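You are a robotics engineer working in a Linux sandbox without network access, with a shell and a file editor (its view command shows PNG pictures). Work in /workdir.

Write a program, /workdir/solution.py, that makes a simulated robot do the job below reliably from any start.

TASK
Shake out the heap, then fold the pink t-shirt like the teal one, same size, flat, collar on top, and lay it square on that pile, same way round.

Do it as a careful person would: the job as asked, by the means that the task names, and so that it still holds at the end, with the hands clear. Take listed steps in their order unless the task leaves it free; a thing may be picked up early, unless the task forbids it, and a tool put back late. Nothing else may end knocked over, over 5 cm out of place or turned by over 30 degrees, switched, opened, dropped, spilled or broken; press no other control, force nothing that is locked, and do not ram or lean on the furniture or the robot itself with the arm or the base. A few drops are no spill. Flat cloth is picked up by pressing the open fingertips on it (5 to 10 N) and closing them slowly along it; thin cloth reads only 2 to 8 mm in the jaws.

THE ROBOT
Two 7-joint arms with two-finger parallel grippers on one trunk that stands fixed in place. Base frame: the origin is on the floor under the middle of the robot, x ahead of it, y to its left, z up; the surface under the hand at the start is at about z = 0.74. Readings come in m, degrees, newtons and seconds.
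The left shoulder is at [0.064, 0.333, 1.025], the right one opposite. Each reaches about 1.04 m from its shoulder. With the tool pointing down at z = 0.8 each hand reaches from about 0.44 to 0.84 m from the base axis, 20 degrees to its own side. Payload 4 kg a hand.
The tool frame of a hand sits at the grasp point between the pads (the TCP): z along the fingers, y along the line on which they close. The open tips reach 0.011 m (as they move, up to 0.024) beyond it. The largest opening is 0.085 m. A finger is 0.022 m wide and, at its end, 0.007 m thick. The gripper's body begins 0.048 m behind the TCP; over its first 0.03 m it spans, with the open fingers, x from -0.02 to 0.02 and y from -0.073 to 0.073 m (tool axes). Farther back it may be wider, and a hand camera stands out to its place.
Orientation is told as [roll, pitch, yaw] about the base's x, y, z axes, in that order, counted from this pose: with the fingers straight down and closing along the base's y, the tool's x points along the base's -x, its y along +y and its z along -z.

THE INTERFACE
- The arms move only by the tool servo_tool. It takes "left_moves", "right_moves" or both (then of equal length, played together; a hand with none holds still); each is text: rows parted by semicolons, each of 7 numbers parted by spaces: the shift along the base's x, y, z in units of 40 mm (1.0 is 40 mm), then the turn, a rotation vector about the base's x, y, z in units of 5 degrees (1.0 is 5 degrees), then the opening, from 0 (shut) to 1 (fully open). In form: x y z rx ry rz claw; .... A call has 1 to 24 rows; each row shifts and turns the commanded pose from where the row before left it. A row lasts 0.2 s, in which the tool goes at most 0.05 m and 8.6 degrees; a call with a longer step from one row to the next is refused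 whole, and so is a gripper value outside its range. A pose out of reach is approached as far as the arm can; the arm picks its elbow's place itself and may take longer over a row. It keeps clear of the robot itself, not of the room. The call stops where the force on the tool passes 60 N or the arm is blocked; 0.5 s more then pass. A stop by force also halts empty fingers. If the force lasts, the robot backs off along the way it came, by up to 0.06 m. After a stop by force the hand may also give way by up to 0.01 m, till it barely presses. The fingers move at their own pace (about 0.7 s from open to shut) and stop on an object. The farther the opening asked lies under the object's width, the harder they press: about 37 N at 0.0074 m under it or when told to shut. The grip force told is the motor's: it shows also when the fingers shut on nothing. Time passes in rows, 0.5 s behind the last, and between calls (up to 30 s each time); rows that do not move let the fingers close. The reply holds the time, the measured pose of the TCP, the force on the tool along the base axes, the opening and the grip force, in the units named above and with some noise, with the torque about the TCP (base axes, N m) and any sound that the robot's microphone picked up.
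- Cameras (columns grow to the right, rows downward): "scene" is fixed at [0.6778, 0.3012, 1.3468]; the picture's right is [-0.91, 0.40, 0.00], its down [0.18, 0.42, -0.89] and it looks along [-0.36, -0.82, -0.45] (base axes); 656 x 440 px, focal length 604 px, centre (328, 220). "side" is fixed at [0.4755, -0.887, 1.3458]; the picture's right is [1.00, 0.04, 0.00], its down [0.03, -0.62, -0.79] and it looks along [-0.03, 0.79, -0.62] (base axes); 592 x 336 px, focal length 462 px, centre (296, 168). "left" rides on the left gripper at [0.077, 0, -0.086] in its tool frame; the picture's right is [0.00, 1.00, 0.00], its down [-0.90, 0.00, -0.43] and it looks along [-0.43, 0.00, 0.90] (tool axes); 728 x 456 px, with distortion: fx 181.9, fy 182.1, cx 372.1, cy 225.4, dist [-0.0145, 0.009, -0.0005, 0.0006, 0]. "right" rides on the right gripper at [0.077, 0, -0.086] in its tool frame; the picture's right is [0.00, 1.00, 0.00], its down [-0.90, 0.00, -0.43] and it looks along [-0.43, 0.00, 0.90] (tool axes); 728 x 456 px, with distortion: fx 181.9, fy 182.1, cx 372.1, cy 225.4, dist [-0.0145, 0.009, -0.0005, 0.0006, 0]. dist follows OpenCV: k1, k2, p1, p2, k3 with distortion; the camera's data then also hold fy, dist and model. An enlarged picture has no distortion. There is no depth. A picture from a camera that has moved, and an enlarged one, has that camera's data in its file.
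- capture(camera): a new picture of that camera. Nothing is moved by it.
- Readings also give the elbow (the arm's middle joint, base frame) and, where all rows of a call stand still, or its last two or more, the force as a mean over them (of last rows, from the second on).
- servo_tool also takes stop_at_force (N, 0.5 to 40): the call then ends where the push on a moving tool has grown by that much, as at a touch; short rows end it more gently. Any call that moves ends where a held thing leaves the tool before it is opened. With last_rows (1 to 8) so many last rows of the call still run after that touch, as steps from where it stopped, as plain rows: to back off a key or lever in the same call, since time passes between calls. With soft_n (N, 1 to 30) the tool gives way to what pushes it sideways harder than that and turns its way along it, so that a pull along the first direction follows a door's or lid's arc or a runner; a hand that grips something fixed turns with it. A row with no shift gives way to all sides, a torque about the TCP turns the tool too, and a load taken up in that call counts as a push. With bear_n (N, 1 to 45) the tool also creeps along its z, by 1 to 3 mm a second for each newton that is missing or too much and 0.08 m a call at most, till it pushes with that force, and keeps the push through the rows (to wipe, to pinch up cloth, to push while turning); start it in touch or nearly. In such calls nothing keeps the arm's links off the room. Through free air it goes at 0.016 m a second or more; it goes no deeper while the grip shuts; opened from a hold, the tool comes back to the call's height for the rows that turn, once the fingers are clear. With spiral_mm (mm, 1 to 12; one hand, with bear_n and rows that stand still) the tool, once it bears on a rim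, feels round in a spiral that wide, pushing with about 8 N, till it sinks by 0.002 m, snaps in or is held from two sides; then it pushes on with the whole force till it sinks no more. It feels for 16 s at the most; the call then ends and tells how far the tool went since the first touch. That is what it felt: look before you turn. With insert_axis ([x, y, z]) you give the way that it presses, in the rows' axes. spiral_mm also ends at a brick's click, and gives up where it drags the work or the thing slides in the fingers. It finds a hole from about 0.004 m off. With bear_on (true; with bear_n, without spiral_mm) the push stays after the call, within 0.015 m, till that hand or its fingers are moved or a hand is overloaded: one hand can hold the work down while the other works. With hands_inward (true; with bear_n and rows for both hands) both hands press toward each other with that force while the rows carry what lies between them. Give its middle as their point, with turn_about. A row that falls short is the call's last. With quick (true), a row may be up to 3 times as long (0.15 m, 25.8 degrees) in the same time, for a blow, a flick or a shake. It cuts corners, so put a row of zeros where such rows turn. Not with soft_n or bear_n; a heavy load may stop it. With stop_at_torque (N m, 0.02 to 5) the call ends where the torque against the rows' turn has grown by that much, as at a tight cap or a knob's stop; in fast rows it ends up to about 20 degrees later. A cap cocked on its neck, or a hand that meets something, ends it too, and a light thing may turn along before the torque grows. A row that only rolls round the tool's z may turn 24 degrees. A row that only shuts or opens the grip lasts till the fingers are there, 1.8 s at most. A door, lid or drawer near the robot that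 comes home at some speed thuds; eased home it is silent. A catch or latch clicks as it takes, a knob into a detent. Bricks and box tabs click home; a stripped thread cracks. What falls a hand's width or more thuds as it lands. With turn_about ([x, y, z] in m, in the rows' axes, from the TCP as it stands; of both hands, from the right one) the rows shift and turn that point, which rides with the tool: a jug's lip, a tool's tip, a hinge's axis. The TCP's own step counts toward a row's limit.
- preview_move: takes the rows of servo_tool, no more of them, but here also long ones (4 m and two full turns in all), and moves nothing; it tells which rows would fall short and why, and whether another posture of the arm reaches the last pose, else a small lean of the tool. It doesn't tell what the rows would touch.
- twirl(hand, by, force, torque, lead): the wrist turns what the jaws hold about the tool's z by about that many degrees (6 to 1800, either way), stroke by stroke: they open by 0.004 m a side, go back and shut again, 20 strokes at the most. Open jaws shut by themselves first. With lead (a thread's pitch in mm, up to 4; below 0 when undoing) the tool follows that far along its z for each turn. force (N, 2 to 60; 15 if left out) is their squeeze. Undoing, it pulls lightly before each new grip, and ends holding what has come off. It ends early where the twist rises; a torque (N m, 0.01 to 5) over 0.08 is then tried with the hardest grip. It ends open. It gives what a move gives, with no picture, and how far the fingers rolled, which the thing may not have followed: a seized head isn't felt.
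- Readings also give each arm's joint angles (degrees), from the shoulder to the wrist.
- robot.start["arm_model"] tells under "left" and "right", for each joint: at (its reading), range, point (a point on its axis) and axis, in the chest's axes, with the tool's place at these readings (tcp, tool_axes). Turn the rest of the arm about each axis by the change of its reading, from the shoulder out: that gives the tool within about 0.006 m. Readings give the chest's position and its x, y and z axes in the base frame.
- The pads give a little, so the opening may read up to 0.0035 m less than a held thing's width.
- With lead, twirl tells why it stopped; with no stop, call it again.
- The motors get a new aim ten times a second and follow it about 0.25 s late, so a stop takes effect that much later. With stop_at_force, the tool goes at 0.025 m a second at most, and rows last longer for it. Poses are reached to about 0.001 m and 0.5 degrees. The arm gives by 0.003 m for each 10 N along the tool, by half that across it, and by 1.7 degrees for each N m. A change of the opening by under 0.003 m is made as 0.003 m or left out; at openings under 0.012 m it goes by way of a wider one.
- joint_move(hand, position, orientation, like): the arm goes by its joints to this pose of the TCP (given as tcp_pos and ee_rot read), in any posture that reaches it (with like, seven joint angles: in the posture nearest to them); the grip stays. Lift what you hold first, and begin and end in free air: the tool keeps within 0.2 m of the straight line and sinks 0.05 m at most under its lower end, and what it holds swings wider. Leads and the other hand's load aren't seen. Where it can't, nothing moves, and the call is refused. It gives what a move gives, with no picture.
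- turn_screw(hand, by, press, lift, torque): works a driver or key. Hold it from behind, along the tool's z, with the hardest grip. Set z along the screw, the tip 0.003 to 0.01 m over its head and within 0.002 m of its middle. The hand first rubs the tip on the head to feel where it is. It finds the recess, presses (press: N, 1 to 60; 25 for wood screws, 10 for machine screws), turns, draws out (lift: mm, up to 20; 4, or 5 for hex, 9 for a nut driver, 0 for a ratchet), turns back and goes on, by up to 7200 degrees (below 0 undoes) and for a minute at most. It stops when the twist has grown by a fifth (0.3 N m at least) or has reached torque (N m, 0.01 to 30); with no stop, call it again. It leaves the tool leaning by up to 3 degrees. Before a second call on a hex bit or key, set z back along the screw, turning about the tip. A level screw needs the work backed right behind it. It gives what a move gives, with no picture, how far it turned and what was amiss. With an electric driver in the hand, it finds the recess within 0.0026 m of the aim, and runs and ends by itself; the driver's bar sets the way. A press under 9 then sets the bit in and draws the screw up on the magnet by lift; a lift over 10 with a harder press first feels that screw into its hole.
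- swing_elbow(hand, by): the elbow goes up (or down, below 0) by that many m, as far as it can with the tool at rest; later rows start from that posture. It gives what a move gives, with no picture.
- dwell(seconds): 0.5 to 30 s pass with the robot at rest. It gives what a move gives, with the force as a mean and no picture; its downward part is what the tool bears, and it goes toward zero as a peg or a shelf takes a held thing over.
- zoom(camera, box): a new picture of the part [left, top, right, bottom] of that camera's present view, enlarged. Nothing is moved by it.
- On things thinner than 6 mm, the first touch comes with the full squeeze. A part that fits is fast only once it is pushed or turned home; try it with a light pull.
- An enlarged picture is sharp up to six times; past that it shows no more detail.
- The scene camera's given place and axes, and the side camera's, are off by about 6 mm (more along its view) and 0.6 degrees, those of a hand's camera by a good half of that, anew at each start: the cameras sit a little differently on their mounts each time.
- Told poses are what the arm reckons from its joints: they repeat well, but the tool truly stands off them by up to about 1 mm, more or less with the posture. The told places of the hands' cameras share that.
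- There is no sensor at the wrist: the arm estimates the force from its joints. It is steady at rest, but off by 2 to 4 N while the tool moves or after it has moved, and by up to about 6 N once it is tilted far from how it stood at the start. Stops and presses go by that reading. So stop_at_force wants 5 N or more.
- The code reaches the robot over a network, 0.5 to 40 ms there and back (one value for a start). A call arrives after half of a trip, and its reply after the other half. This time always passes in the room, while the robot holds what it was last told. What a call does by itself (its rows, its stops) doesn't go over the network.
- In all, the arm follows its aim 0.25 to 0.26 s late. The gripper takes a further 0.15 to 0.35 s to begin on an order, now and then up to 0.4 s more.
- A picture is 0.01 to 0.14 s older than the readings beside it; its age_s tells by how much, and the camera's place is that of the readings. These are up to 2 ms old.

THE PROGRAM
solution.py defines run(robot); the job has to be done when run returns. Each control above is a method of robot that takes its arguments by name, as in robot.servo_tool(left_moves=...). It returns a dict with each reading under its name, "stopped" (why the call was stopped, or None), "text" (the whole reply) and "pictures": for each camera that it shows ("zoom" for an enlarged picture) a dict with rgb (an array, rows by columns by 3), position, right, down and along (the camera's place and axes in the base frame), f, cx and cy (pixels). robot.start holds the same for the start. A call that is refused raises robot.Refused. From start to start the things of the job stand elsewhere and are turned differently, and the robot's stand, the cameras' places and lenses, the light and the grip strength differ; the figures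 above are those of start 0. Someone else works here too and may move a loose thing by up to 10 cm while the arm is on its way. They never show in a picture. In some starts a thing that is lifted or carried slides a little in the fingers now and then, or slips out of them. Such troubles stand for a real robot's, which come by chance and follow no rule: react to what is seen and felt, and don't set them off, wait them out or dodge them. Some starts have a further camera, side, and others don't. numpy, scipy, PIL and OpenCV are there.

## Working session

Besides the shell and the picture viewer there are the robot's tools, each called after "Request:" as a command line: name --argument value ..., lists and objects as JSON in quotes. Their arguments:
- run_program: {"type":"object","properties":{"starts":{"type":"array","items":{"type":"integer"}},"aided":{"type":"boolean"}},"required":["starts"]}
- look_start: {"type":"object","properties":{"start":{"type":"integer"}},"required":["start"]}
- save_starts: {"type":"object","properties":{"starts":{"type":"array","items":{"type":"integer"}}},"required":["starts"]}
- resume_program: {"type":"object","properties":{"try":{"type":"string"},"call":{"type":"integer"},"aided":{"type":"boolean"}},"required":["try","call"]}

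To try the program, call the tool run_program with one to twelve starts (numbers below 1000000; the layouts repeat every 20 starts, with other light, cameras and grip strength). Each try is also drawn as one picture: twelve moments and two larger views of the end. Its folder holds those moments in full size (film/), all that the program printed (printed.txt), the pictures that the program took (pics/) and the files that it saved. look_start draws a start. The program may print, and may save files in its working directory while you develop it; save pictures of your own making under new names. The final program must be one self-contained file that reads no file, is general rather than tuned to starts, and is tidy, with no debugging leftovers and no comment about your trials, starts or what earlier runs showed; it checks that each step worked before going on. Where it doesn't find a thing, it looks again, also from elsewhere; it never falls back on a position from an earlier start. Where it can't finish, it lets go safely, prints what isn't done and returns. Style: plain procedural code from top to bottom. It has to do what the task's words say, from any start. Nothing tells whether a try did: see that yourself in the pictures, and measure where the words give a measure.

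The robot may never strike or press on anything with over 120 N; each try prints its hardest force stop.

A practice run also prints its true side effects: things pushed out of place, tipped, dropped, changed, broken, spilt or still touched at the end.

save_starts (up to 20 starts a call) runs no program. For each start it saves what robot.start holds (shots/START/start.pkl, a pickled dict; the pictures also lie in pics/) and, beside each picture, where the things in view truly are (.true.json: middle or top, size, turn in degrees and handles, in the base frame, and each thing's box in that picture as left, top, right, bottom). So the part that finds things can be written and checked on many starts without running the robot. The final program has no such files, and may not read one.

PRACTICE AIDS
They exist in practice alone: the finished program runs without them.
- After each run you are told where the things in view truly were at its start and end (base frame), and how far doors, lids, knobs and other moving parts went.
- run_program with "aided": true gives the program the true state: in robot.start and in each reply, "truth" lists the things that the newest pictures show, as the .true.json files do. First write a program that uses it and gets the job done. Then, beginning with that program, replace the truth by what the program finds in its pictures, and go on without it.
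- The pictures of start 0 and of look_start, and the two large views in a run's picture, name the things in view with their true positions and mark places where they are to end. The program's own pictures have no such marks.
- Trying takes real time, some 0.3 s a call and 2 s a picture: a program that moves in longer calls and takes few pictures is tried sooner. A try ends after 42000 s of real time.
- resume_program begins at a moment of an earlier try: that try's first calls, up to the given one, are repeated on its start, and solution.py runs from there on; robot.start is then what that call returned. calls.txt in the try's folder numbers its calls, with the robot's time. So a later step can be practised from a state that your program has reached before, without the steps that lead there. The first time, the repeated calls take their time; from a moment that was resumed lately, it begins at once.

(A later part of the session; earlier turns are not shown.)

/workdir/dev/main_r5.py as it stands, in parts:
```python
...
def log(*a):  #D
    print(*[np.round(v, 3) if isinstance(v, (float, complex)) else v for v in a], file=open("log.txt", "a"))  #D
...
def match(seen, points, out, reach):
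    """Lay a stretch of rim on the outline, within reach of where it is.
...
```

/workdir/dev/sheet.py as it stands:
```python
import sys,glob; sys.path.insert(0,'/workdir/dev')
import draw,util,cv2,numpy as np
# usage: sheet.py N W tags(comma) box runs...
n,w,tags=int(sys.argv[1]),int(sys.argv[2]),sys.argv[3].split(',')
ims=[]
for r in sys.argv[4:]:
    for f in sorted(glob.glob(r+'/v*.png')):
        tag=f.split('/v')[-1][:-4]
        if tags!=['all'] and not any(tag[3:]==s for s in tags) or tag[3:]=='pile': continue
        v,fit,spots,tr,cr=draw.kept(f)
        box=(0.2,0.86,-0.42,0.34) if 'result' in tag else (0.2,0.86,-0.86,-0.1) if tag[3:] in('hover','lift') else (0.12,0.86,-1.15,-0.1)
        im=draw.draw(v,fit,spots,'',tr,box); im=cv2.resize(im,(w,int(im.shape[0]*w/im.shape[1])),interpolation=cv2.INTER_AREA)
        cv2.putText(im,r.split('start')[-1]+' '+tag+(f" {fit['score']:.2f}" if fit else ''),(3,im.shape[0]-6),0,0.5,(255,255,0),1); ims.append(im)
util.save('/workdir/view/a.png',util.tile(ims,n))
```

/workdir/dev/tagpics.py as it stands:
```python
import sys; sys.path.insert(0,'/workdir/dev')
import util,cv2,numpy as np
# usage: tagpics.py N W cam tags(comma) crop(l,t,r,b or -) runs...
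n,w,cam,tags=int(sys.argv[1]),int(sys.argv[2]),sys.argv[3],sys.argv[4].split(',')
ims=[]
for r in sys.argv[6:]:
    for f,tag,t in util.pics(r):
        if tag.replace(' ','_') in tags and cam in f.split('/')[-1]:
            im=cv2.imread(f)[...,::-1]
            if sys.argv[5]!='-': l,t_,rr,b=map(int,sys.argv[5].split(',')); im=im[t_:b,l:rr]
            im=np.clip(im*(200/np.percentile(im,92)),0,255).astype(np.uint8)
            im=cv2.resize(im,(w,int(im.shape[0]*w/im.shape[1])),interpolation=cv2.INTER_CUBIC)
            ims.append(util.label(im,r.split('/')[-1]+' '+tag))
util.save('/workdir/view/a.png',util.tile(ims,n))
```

View /workdir/view/a.png

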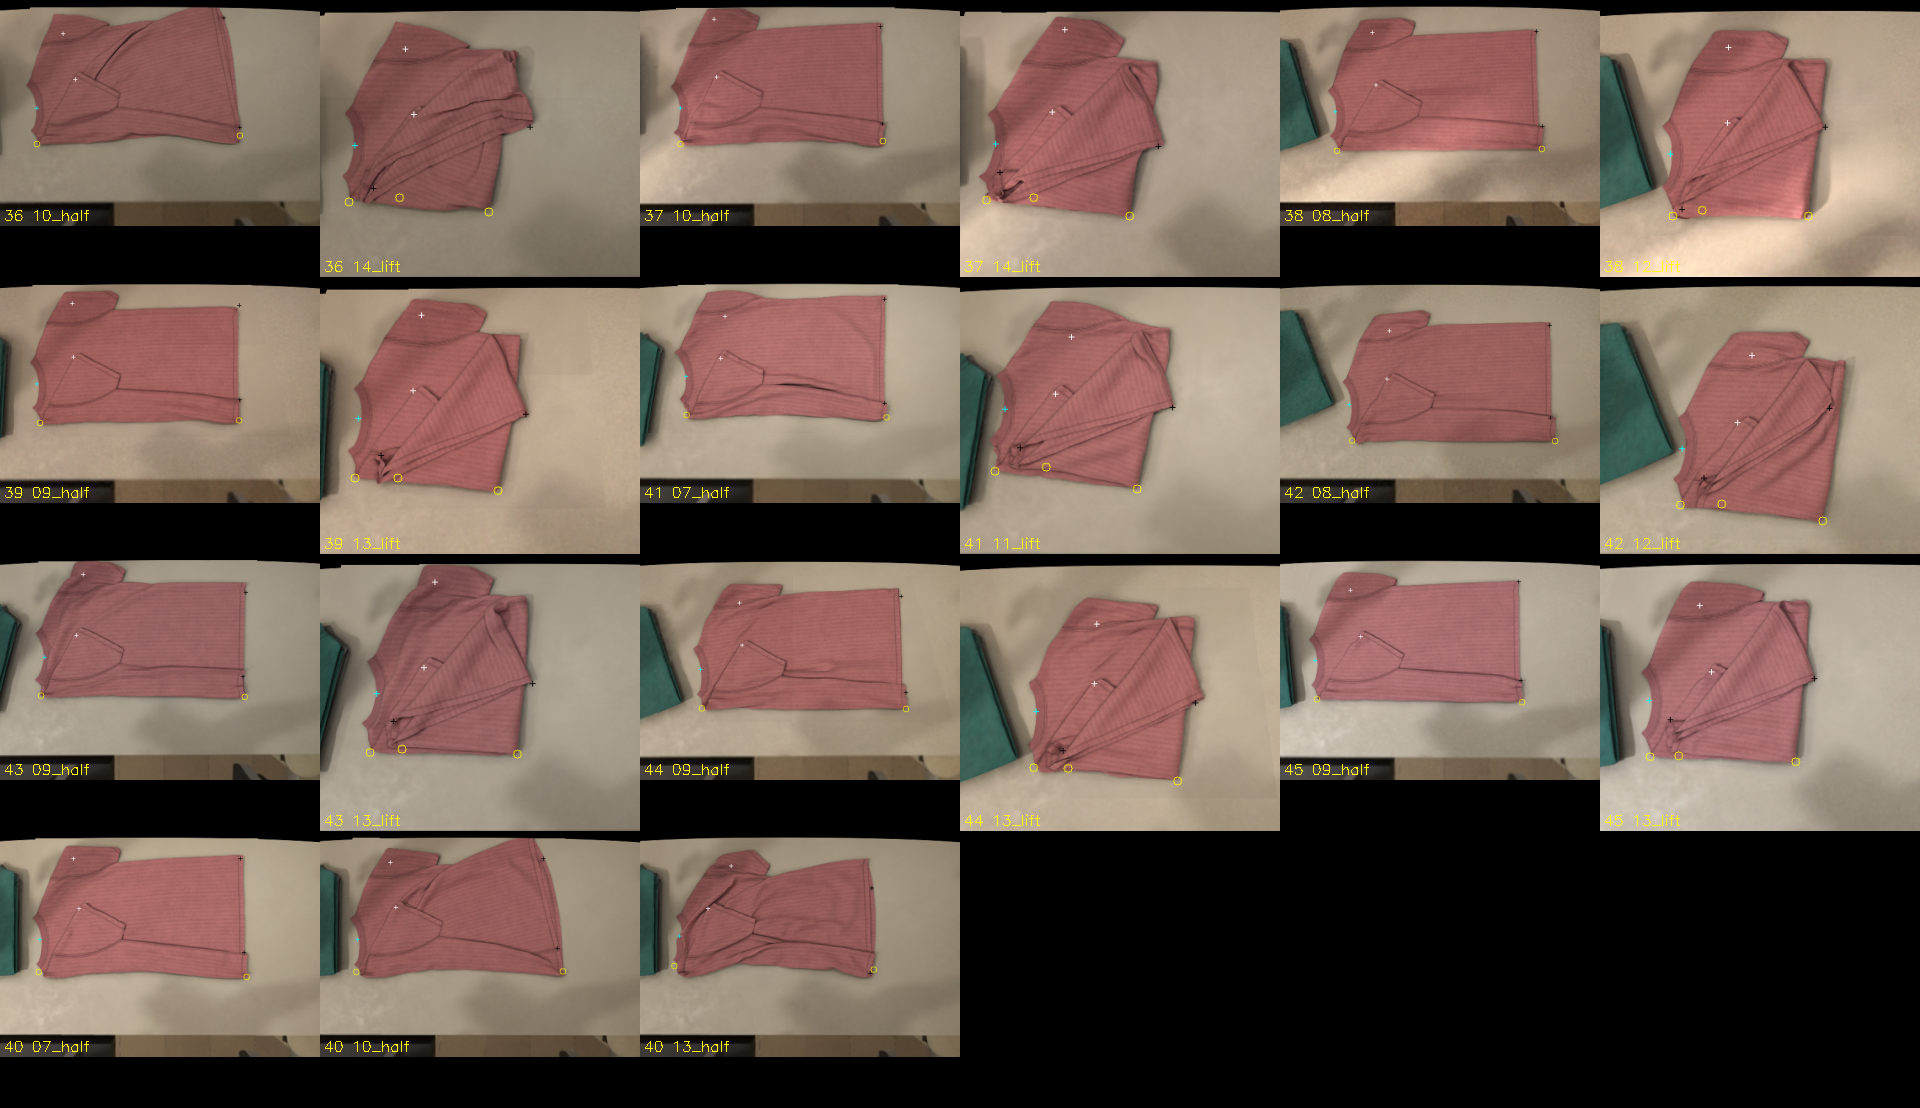

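```bash
cd /workdir; python3 dev/tagpics.py 4 480 scene half_done,lifted,flap,panel - runs/022_start{38,42,45,39}
```

```text
(no output)
```

View /workdir/view/a.png

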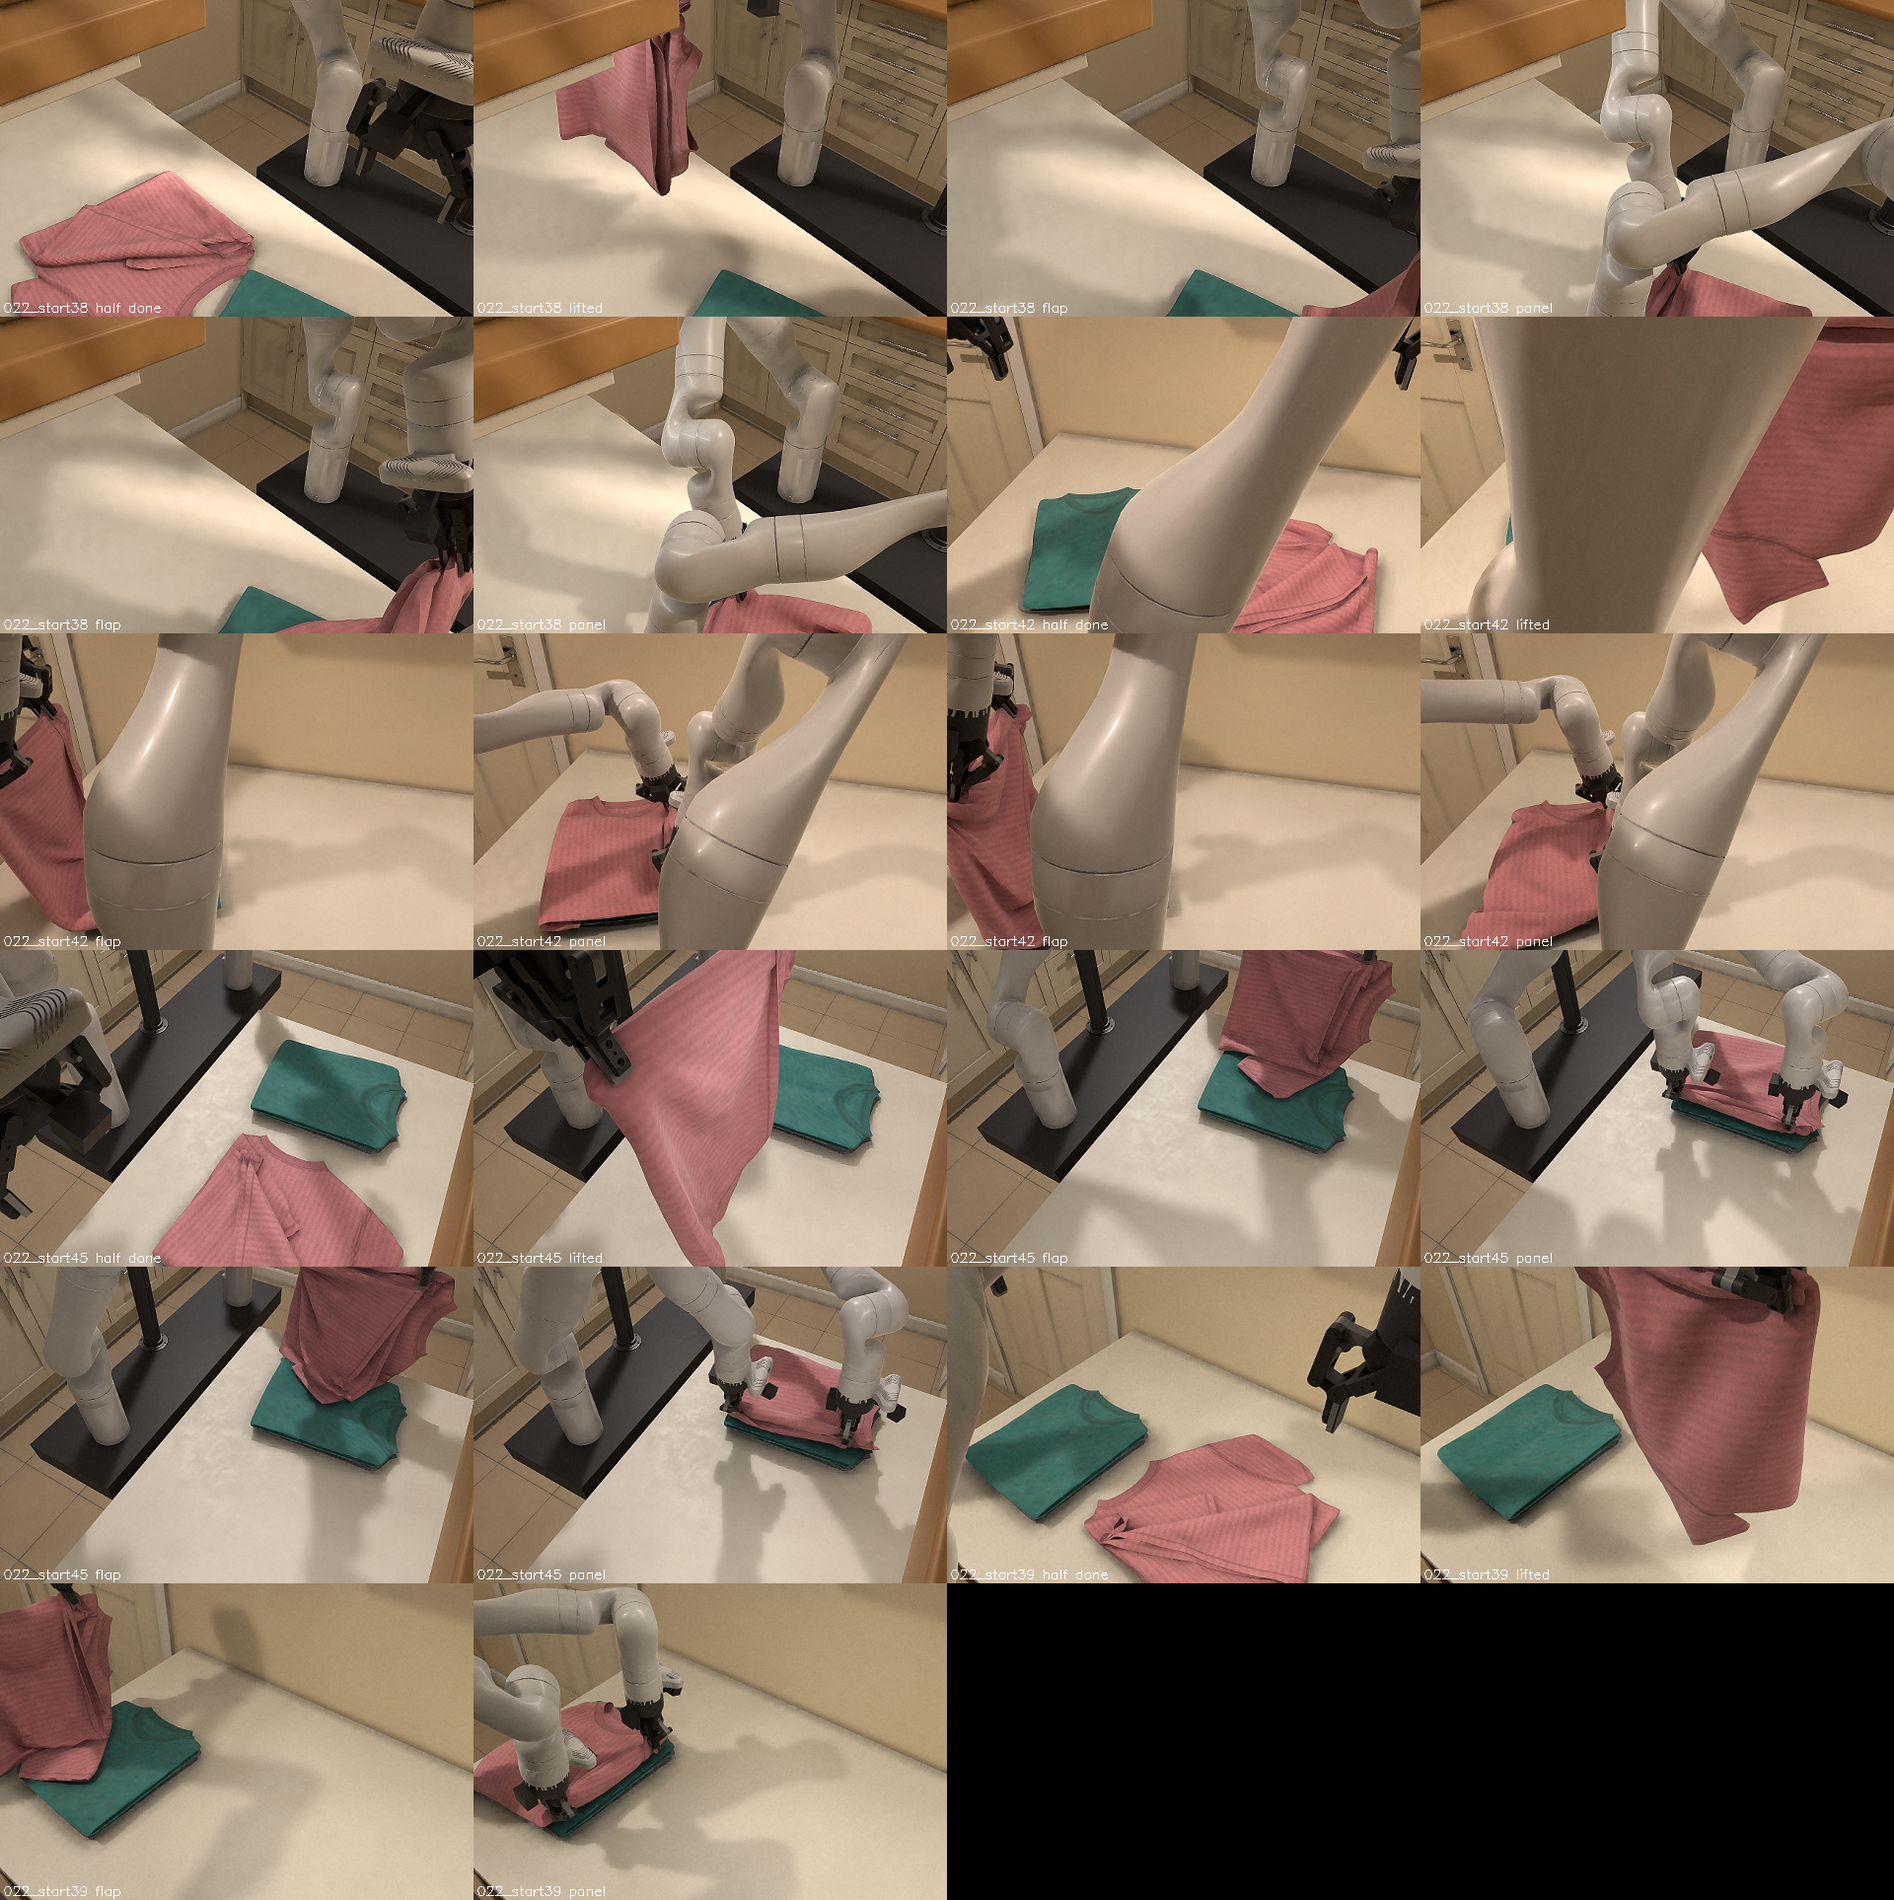

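```bash
cd /workdir; python3 dev/tagpics.py 5 380 right lifted,panel 200,100,560,400 runs/022_start{38,42,45,39,44} runs/019_start{24,25,28}; cp view/a.png view/b.png;  python3 dev/tagpics.py 5 380 left lifted,panel 200,100,560,400 runs/022_start{38,42,45,39,44} runs/019_start{24,25,28}
```

```text
(no output)
```

View /workdir/view/b.png

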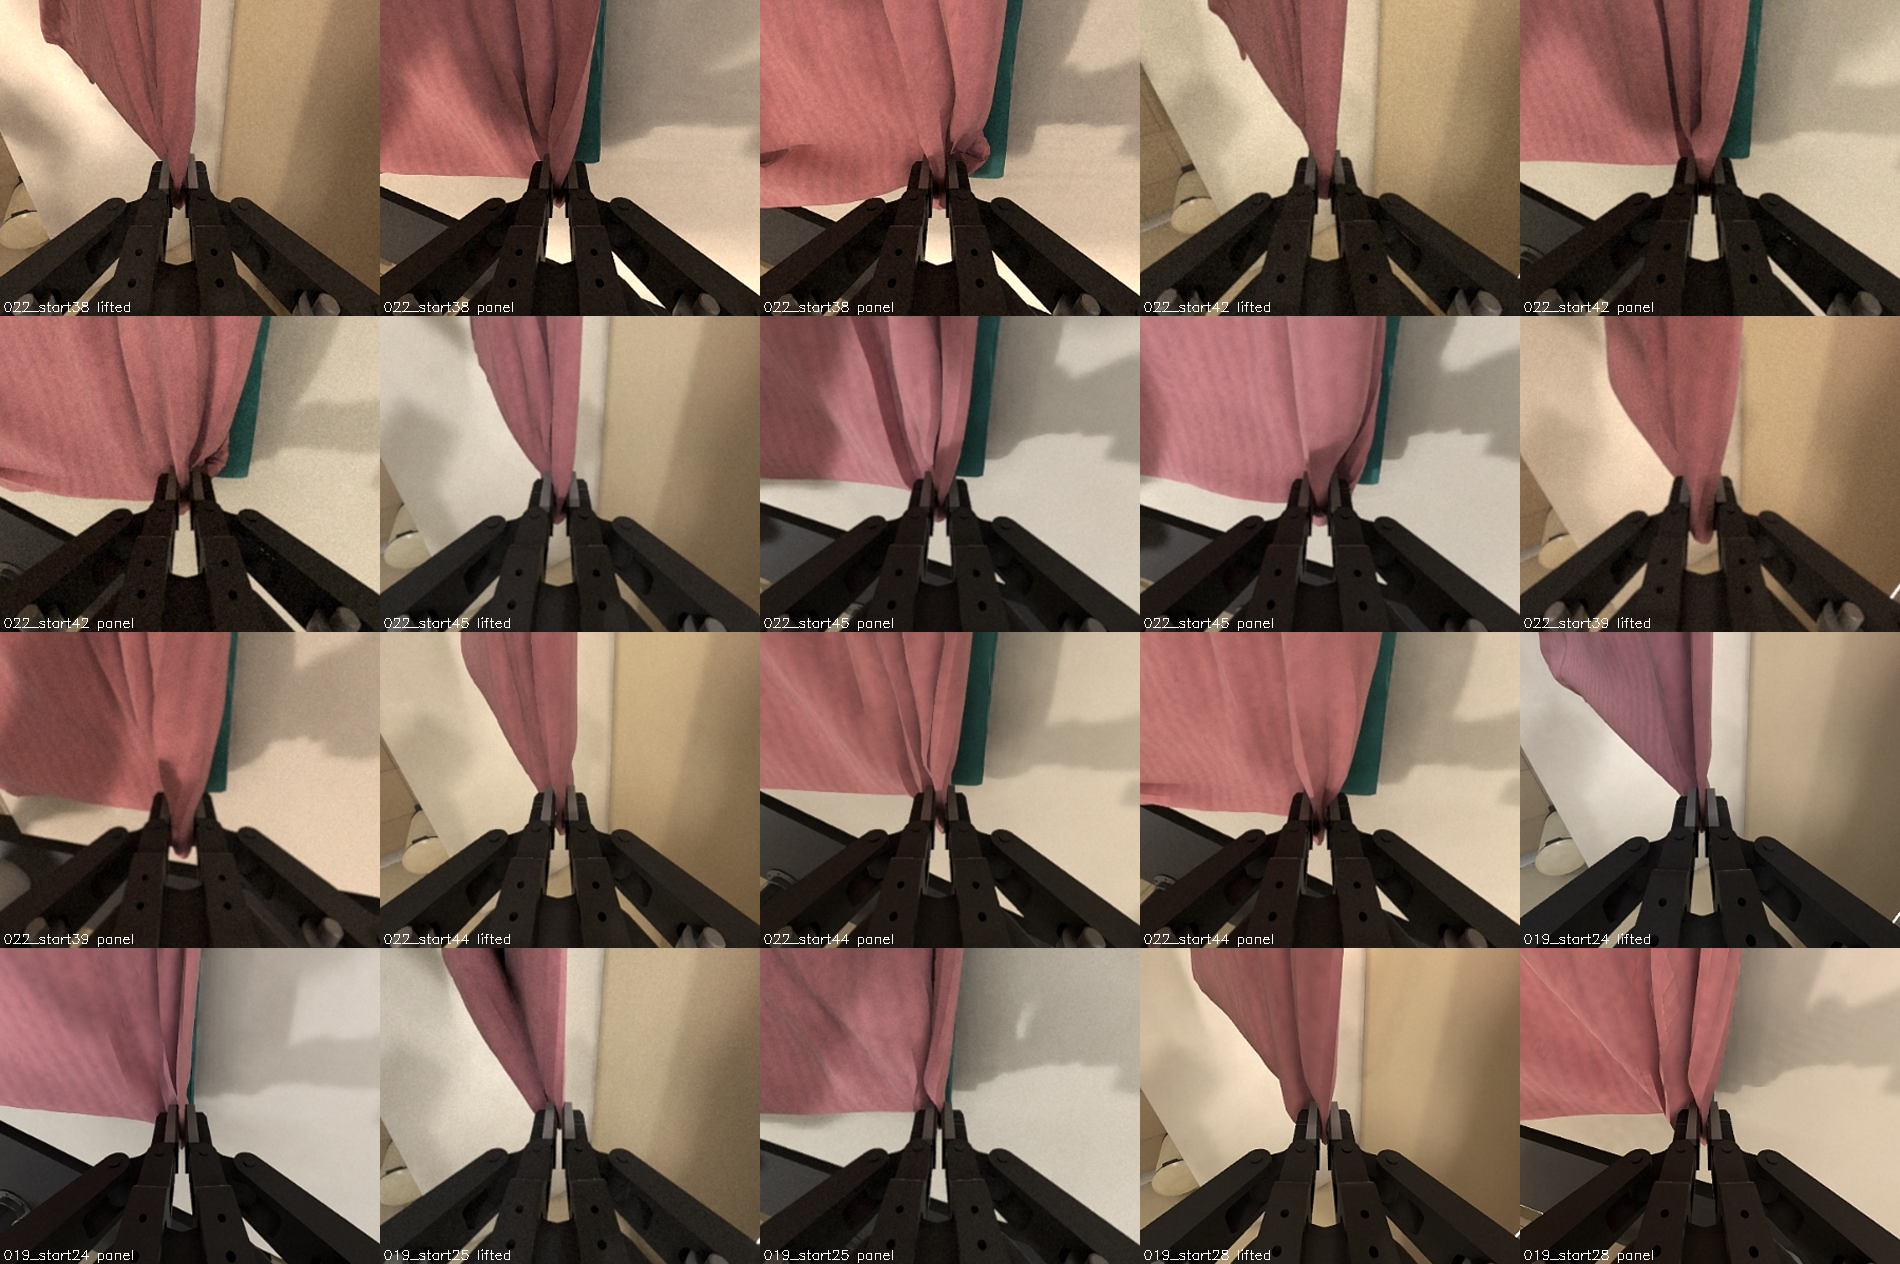

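```bash
cd /workdir; python3 - <<'E'
import re,glob
for r in sorted(glob.glob('runs/019_start*')+glob.glob('runs/022_start*')):
    t=0; out=[]; sim=0
    for l in open(r+'/log.txt'):
        m=re.match(r"\[(.*?)\] real (\d+) sim (\S+)",l)
        if m: t+=int(m[2]); sim=m[3]
        m=re.match(r"  kept \d+_(\S+)",l)
        if m and m[1] not in('pile','hover'): out.append(f"{m[1]}@{t}")
    print(r[5:],' '.join(out))
E
grep -n "" runs/022_start41/calls.txt | sed -n '150,185p' | cut -c1-150; grep -n "kept 11_lift" -B6 -A8 runs/022_start41/log.txt | cut -c1-200;  grep "pile" runs/022_start41/log.txt | cut -c1-150 | head -5; grep felt runs/022_start41/log.txt
```

```text
019_start24 tip@143 tip@2190 side@3783 side@4724 fold_side@5217 half@5910 lift@6417 result@7394
019_start25 tip@140 tip@2055 tip@3541 tip@5461 hem@6786 side@8017 fold_side@8546 half@8958 lift@9354 result@10293
019_start26 tip@151 tip@1953 tip@3418 hem@5190 side@6513 tip@7141 tip@8468
019_start27 tip@145 tip@1903 hem@3491 tip@5161 tip@6920 side@8118 side@8782 fold_side@9153 half@9683 lift@10041 result@10674
019_start28 tip@141 tip@1143 hem@2711 side@4164 side@5142 fold_side@5850 half@6527 lift@7098 result@8508
019_start29 tip@135 tip@2037 side@3331 side@4159 fold_side@5021 half@5682 lift@6262 tip@7445 hem@8812
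019_start30 tip@149 tip@2041 side@3430 side@4186 side@4892 side@5694 hem@6405 side@7536 side@8488 side@8909
019_start31 tip@142 tip@1927 hem@3366 tip@4982 side@6292 tip@6971 tip@8179
019_start32 tip@137 tip@1409 tip@3369 tip@5372 hem@6632 side@7916 side@8528 fold_side@8964 half@9340 lift@9772 tip@10542
019_start33 tip@143 side@1913 side@2684 fold_side@3345 half@4420 lift@5043 result@6562 side@8190 hem@8873
019_start34 tip@149 tip@2017 hem@3378 tip@4810 side@6144 hem@6724 hem@7927
019_start35 tip@142 tip@1593 hem@3080 side@4496 fold_side@5495 half@6181 lift@6713 tip@6754 side@8420 side@9074
022_start36 tip@177 tip@1737 hem@3464 side@5011 tip@5881 side@7389 fold_side@8238 half@8974 lift@9674 result@11635
022_start37 tip@231 tip@2545 side@4037 tip@4905 hem@6431 side@7898 fold_side@8692 half@9407 lift@10029 result@11730
022_start38 tip@220 tip@2171 side@3642 side@4384 fold_side@5197 half@5964 lift@6888 result@8647 result@10373
022_start39 tip@208 tip@2723 hem@4099 side@5869 side@6953 fold_side@7740 half@8473 lift@9267 result@11810
022_start40 tip@213 side@2338 side@3105 fold_side@3924 half@4505 side@4571 fold_side@5314 half@5961 side@6009 fold_side@6862 half@7463 hem@7517
022_start41 tip@210 tip@1845 side@3255 fold_side@4079 half@4959 lift@5632 result@8682 result@10366
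022_start42 tip@192 hem@2345 side@3555 side@4475 fold_side@5187 half@5946 lift@6779 result@8637 result@10171
022_start43 tip@211 tip@2797 hem@4119 side@5705 side@6542 fold_side@7206 half@8143 lift@8867 result@10433 result@11619
022_start44 tip@192 hem@2516 side@3942 side@4637 side@5388 fold_side@6279 half@7036 lift@7762 result@9674 result@10946
022_start45 tip@192 tip@2429 hem@4074 side@5565 side@6425 fold_side@7260 half@8256 lift@8948 result@10626 result@11747
022_start46 tip@188 tip@2515 hem@4052 tip@5662 hem@7387 side@8801
022_start47 tip@182 tip@1822 hem@3358 tip@5310 tip@6841 hem@8407
150:150 243.2 s servo_tool
151:151 245.8 s servo_tool
152:152 245.8 s capture
153:153 245.9 s capture
154:154 245.9 s capture
155:155 247.8 s servo_tool
156:156 247.8 s capture
157:157 250.4 s servo_tool
158:158 250.4 s capture
159:159 250.4 s capture
160:160 250.5 s capture
161:161 252.6 s servo_tool
162:162 252.6 s capture
163:163 252.7 s capture
164:164 252.7 s capture
165:165 255.1 s servo_tool
166:166 255.1 s capture
167:167 255.2 s capture
168:168 255.2 s capture
169:169 258.7 s servo_tool
170:170 262.8 s joint_move
171:171 264.2 s servo_tool
172:172 266.4 s joint_move
173:173 268.6 s servo_tool
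174:174 268.7 s capture
175:175 269.1 s capture
176:176 269.2 s zoom
177:177 269.4 s zoom
178:178 269.6 s zoom
179:179 269.7 s zoom
180:180 270.6 s capture
181:181 270.6 s capture
182:182 270.7 s capture
183:183 275.0 s servo_tool
184:184 277.1 s servo_tool
185:185 279.3 s servo_tool
258-     r:[0.4183, -0.6206, 1.2395] F[-2.4, -2.4, 2.0] w0.026 g0.1 q[-50, 23, -19, 43, 5, 111, 35] [0. 5. 0.]
259-[ 1r] real 4 sim 217.9 (+1.5)  
260-     r:[0.4184, -0.6204, 1.2395] F[-2.2, -2.5, 2.0] w0.0851 g0.2 q[-50, 23, -19, 43, 5, 111, 35] [0. 5. 0.]
261-   pic 157_left.png glance {'own_corners': [[0.548, -0.607, 0.753], [0.452, -0.243, 0.77], [0.58, -0.329, 0.751], [0.717, -0.367, 0.741]], 'lies_open': 0.41, 'neck': [0.543, -0.208, 0.742]}
262-  follow pile 0.965 0j 0.0 [0.497, -0.03, 0.769] -98.0
263-   pic 158_right.png plan
264:  kept 11_lift area 0.144 {'name': 'pink t-shirt', 'centre': [0.549, -0.412, 0.75], 'corners': [[0.353, -0.525, 0.749], [0.729, -0.601, 0.752], [0.79, -0.322, 0.749], [0.396, -0.203, 0.762]], 'top
265-   pic 163_scene.png half done {'own_corners': [[0.548, -0.607, 0.753], [0.452, -0.243, 0.77], [0.58, -0.329, 0.751], [0.717, -0.367, 0.741]], 'lies_open': 0.41, 'neck': [0.543, -0.208, 0.742]}
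266-  collar 0.721 (0.017-0.152j) 2.865 true 0.148
267-  package: length 0.357 short 0.091 spot -0.136 hem off 0.023
268-[over 6r] real 55 sim 222.7 (+4.8)  
269-     l:[0.408, -0.2546, 0.7856] F[-1.7, 0.0, 0.6] w0.06 g0.1 q[64, 66, 16, 44, -15, 72, -124] [71.  0.  0.] 
270-     r:[0.3766, -0.504, 0.7846] F[-1.6, -0.9, 0.2] w0.06 g0.1 q[-46, 36, -23, 121, 29, 28, 83] [83.  0.  0.]
271-[down 2r] real 114 sim 224.3 (+1.6)  
272-     l:[0.4101, -0.2566, 0.7642] F[-0.3, 1.8, 10.3] w0.0612 g2.9 q[64, 67, 16, 45, -16, 68, -124] [71.  0.  0.] 
  kept 01_pile area 0.095 {'name': 'pink t-shirt', 'centre': [0.562, -0.433, 0.781], 'corners': [[0.423, -0.478, 0.753], [0.623, -0.528, 0.793], [0.67
  pile (0.497-0.034j) -8.017 0.358 0.283 {'name': 'folded teal t-shirt', 'centre': [0.497, -0.03, 0.769], 'size': [0.286, 0.372, 0.02], 'yaw': -98.0, 
  kept 02_pile area 0.096 {'name': 'pink t-shirt', 'centre': [0.562, -0.433, 0.781], 'corners': [[0.423, -0.478, 0.753], [0.623, -0.528, 0.793], [0.67
  pile (0.497-0.034j) -8.13 0.361 0.284 {'name': 'folded teal t-shirt', 'centre': [0.497, -0.03, 0.769], 'size': [0.286, 0.372, 0.02], 'yaw': -98.0, '
  follow pile 0.964 0j 0.0 [0.497, -0.03, 0.769] -98.0
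  felt 0.74
  felt 0.777
```

```bash
cd /workdir; cat > dev/cost.py <<'E'
import re,glob,sys,collections
T=collections.defaultdict(lambda:[0,0,0]); N=collections.Counter()
for r in sys.argv[1:]:
    ph='start'; first=True
    for l in open(r+'/log.txt'):
        m=re.match(r"\[(.*?) ?(\d+r)?\] real (\d+) sim \S+ \(\+(\S+)\)",l)
        if m: t=T[ph,m[1]]; t[0]+=int(m[3]); t[1]+=float(m[4]); t[2]+=1
        m=re.match(r"  kept \d+_(\S+)",l)
        if m and m[1] not in('pile','hover'):
            ph=m[1].replace('hem','tip')
            if ph=='tip' and first: ph='heap'; first=False
            N[ph]+=1
for ph in N:
    print(ph,N[ph],'total',round(sum(t[0] for k,t in T.items() if k[0]==ph)/N[ph]),' '.join(f"{k[1] or '-'}:{t[0]/N[ph]:.0f}/{t[1]/N[ph]:.1f}s" for k,t in T.items() if k[0]==ph))
E
python3 dev/cost.py runs/022_start*; python3 dev/sheet.py 8 240 tip,hem,side,fold_side runs/022_start{36,37,38,39,40,41,42,43,44,45,46,47}
```

```text
heap 12 total 2114 watch:38/6.5s over:204/4.0s down:327/2.9s shut:305/3.1s hang:222/2.7s shake:284/4.6s bundle:114/1.5s let go:139/3.2s lookout:24/8.2s -:7/2.6s drag:130/2.0s spread:120/1.8s lay:131/2.0s stretch:68/1.1s
tip 26 total 1417 watch:23/5.1s over:132/5.0s down:133/3.3s shut:154/3.1s hang:138/2.5s shake:188/4.4s drag:121/2.4s spread:129/2.3s stretch:72/1.3s lay:175/2.8s let go:116/2.9s lookout:27/7.6s -:9/2.8s
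side 23 total 782 over:39/5.4s down:89/2.3s shut:97/1.6s lift:141/2.6s stretch:72/1.6s back:49/1.1s swing:167/3.0s let go:96/2.7s lookout:21/6.3s -:9/3.1s
fold_side 12 total 759 over:37/5.7s down:59/1.9s shut:91/1.6s lift:152/2.6s back:83/1.7s swing:213/3.9s let go:89/3.0s lookout:25/8.0s -:10/3.2s
half 12 total 571 over:24/2.8s down:58/1.2s shut:60/1.0s carry:288/5.0s sweep:105/1.9s lookout:23/4.2s -:6/1.9s put down:8/1.9s
lift 9 total 2003 over:210/7.1s down:223/3.5s shut:513/6.6s lift:220/3.3s turn:129/2.2s over pile:169/2.8s flap:157/2.5s panel:179/2.6s let go:167/3.2s lookout:27/6.7s -:9/3.4s
result 15 total 568 over:30/2.2s down:56/0.8s shut:107/1.0s lift again:121/1.6s over pile:52/1.0s flap:56/1.1s panel:74/1.2s let go:60/1.1s lookout:10/2.8s -:3/1.2s
```

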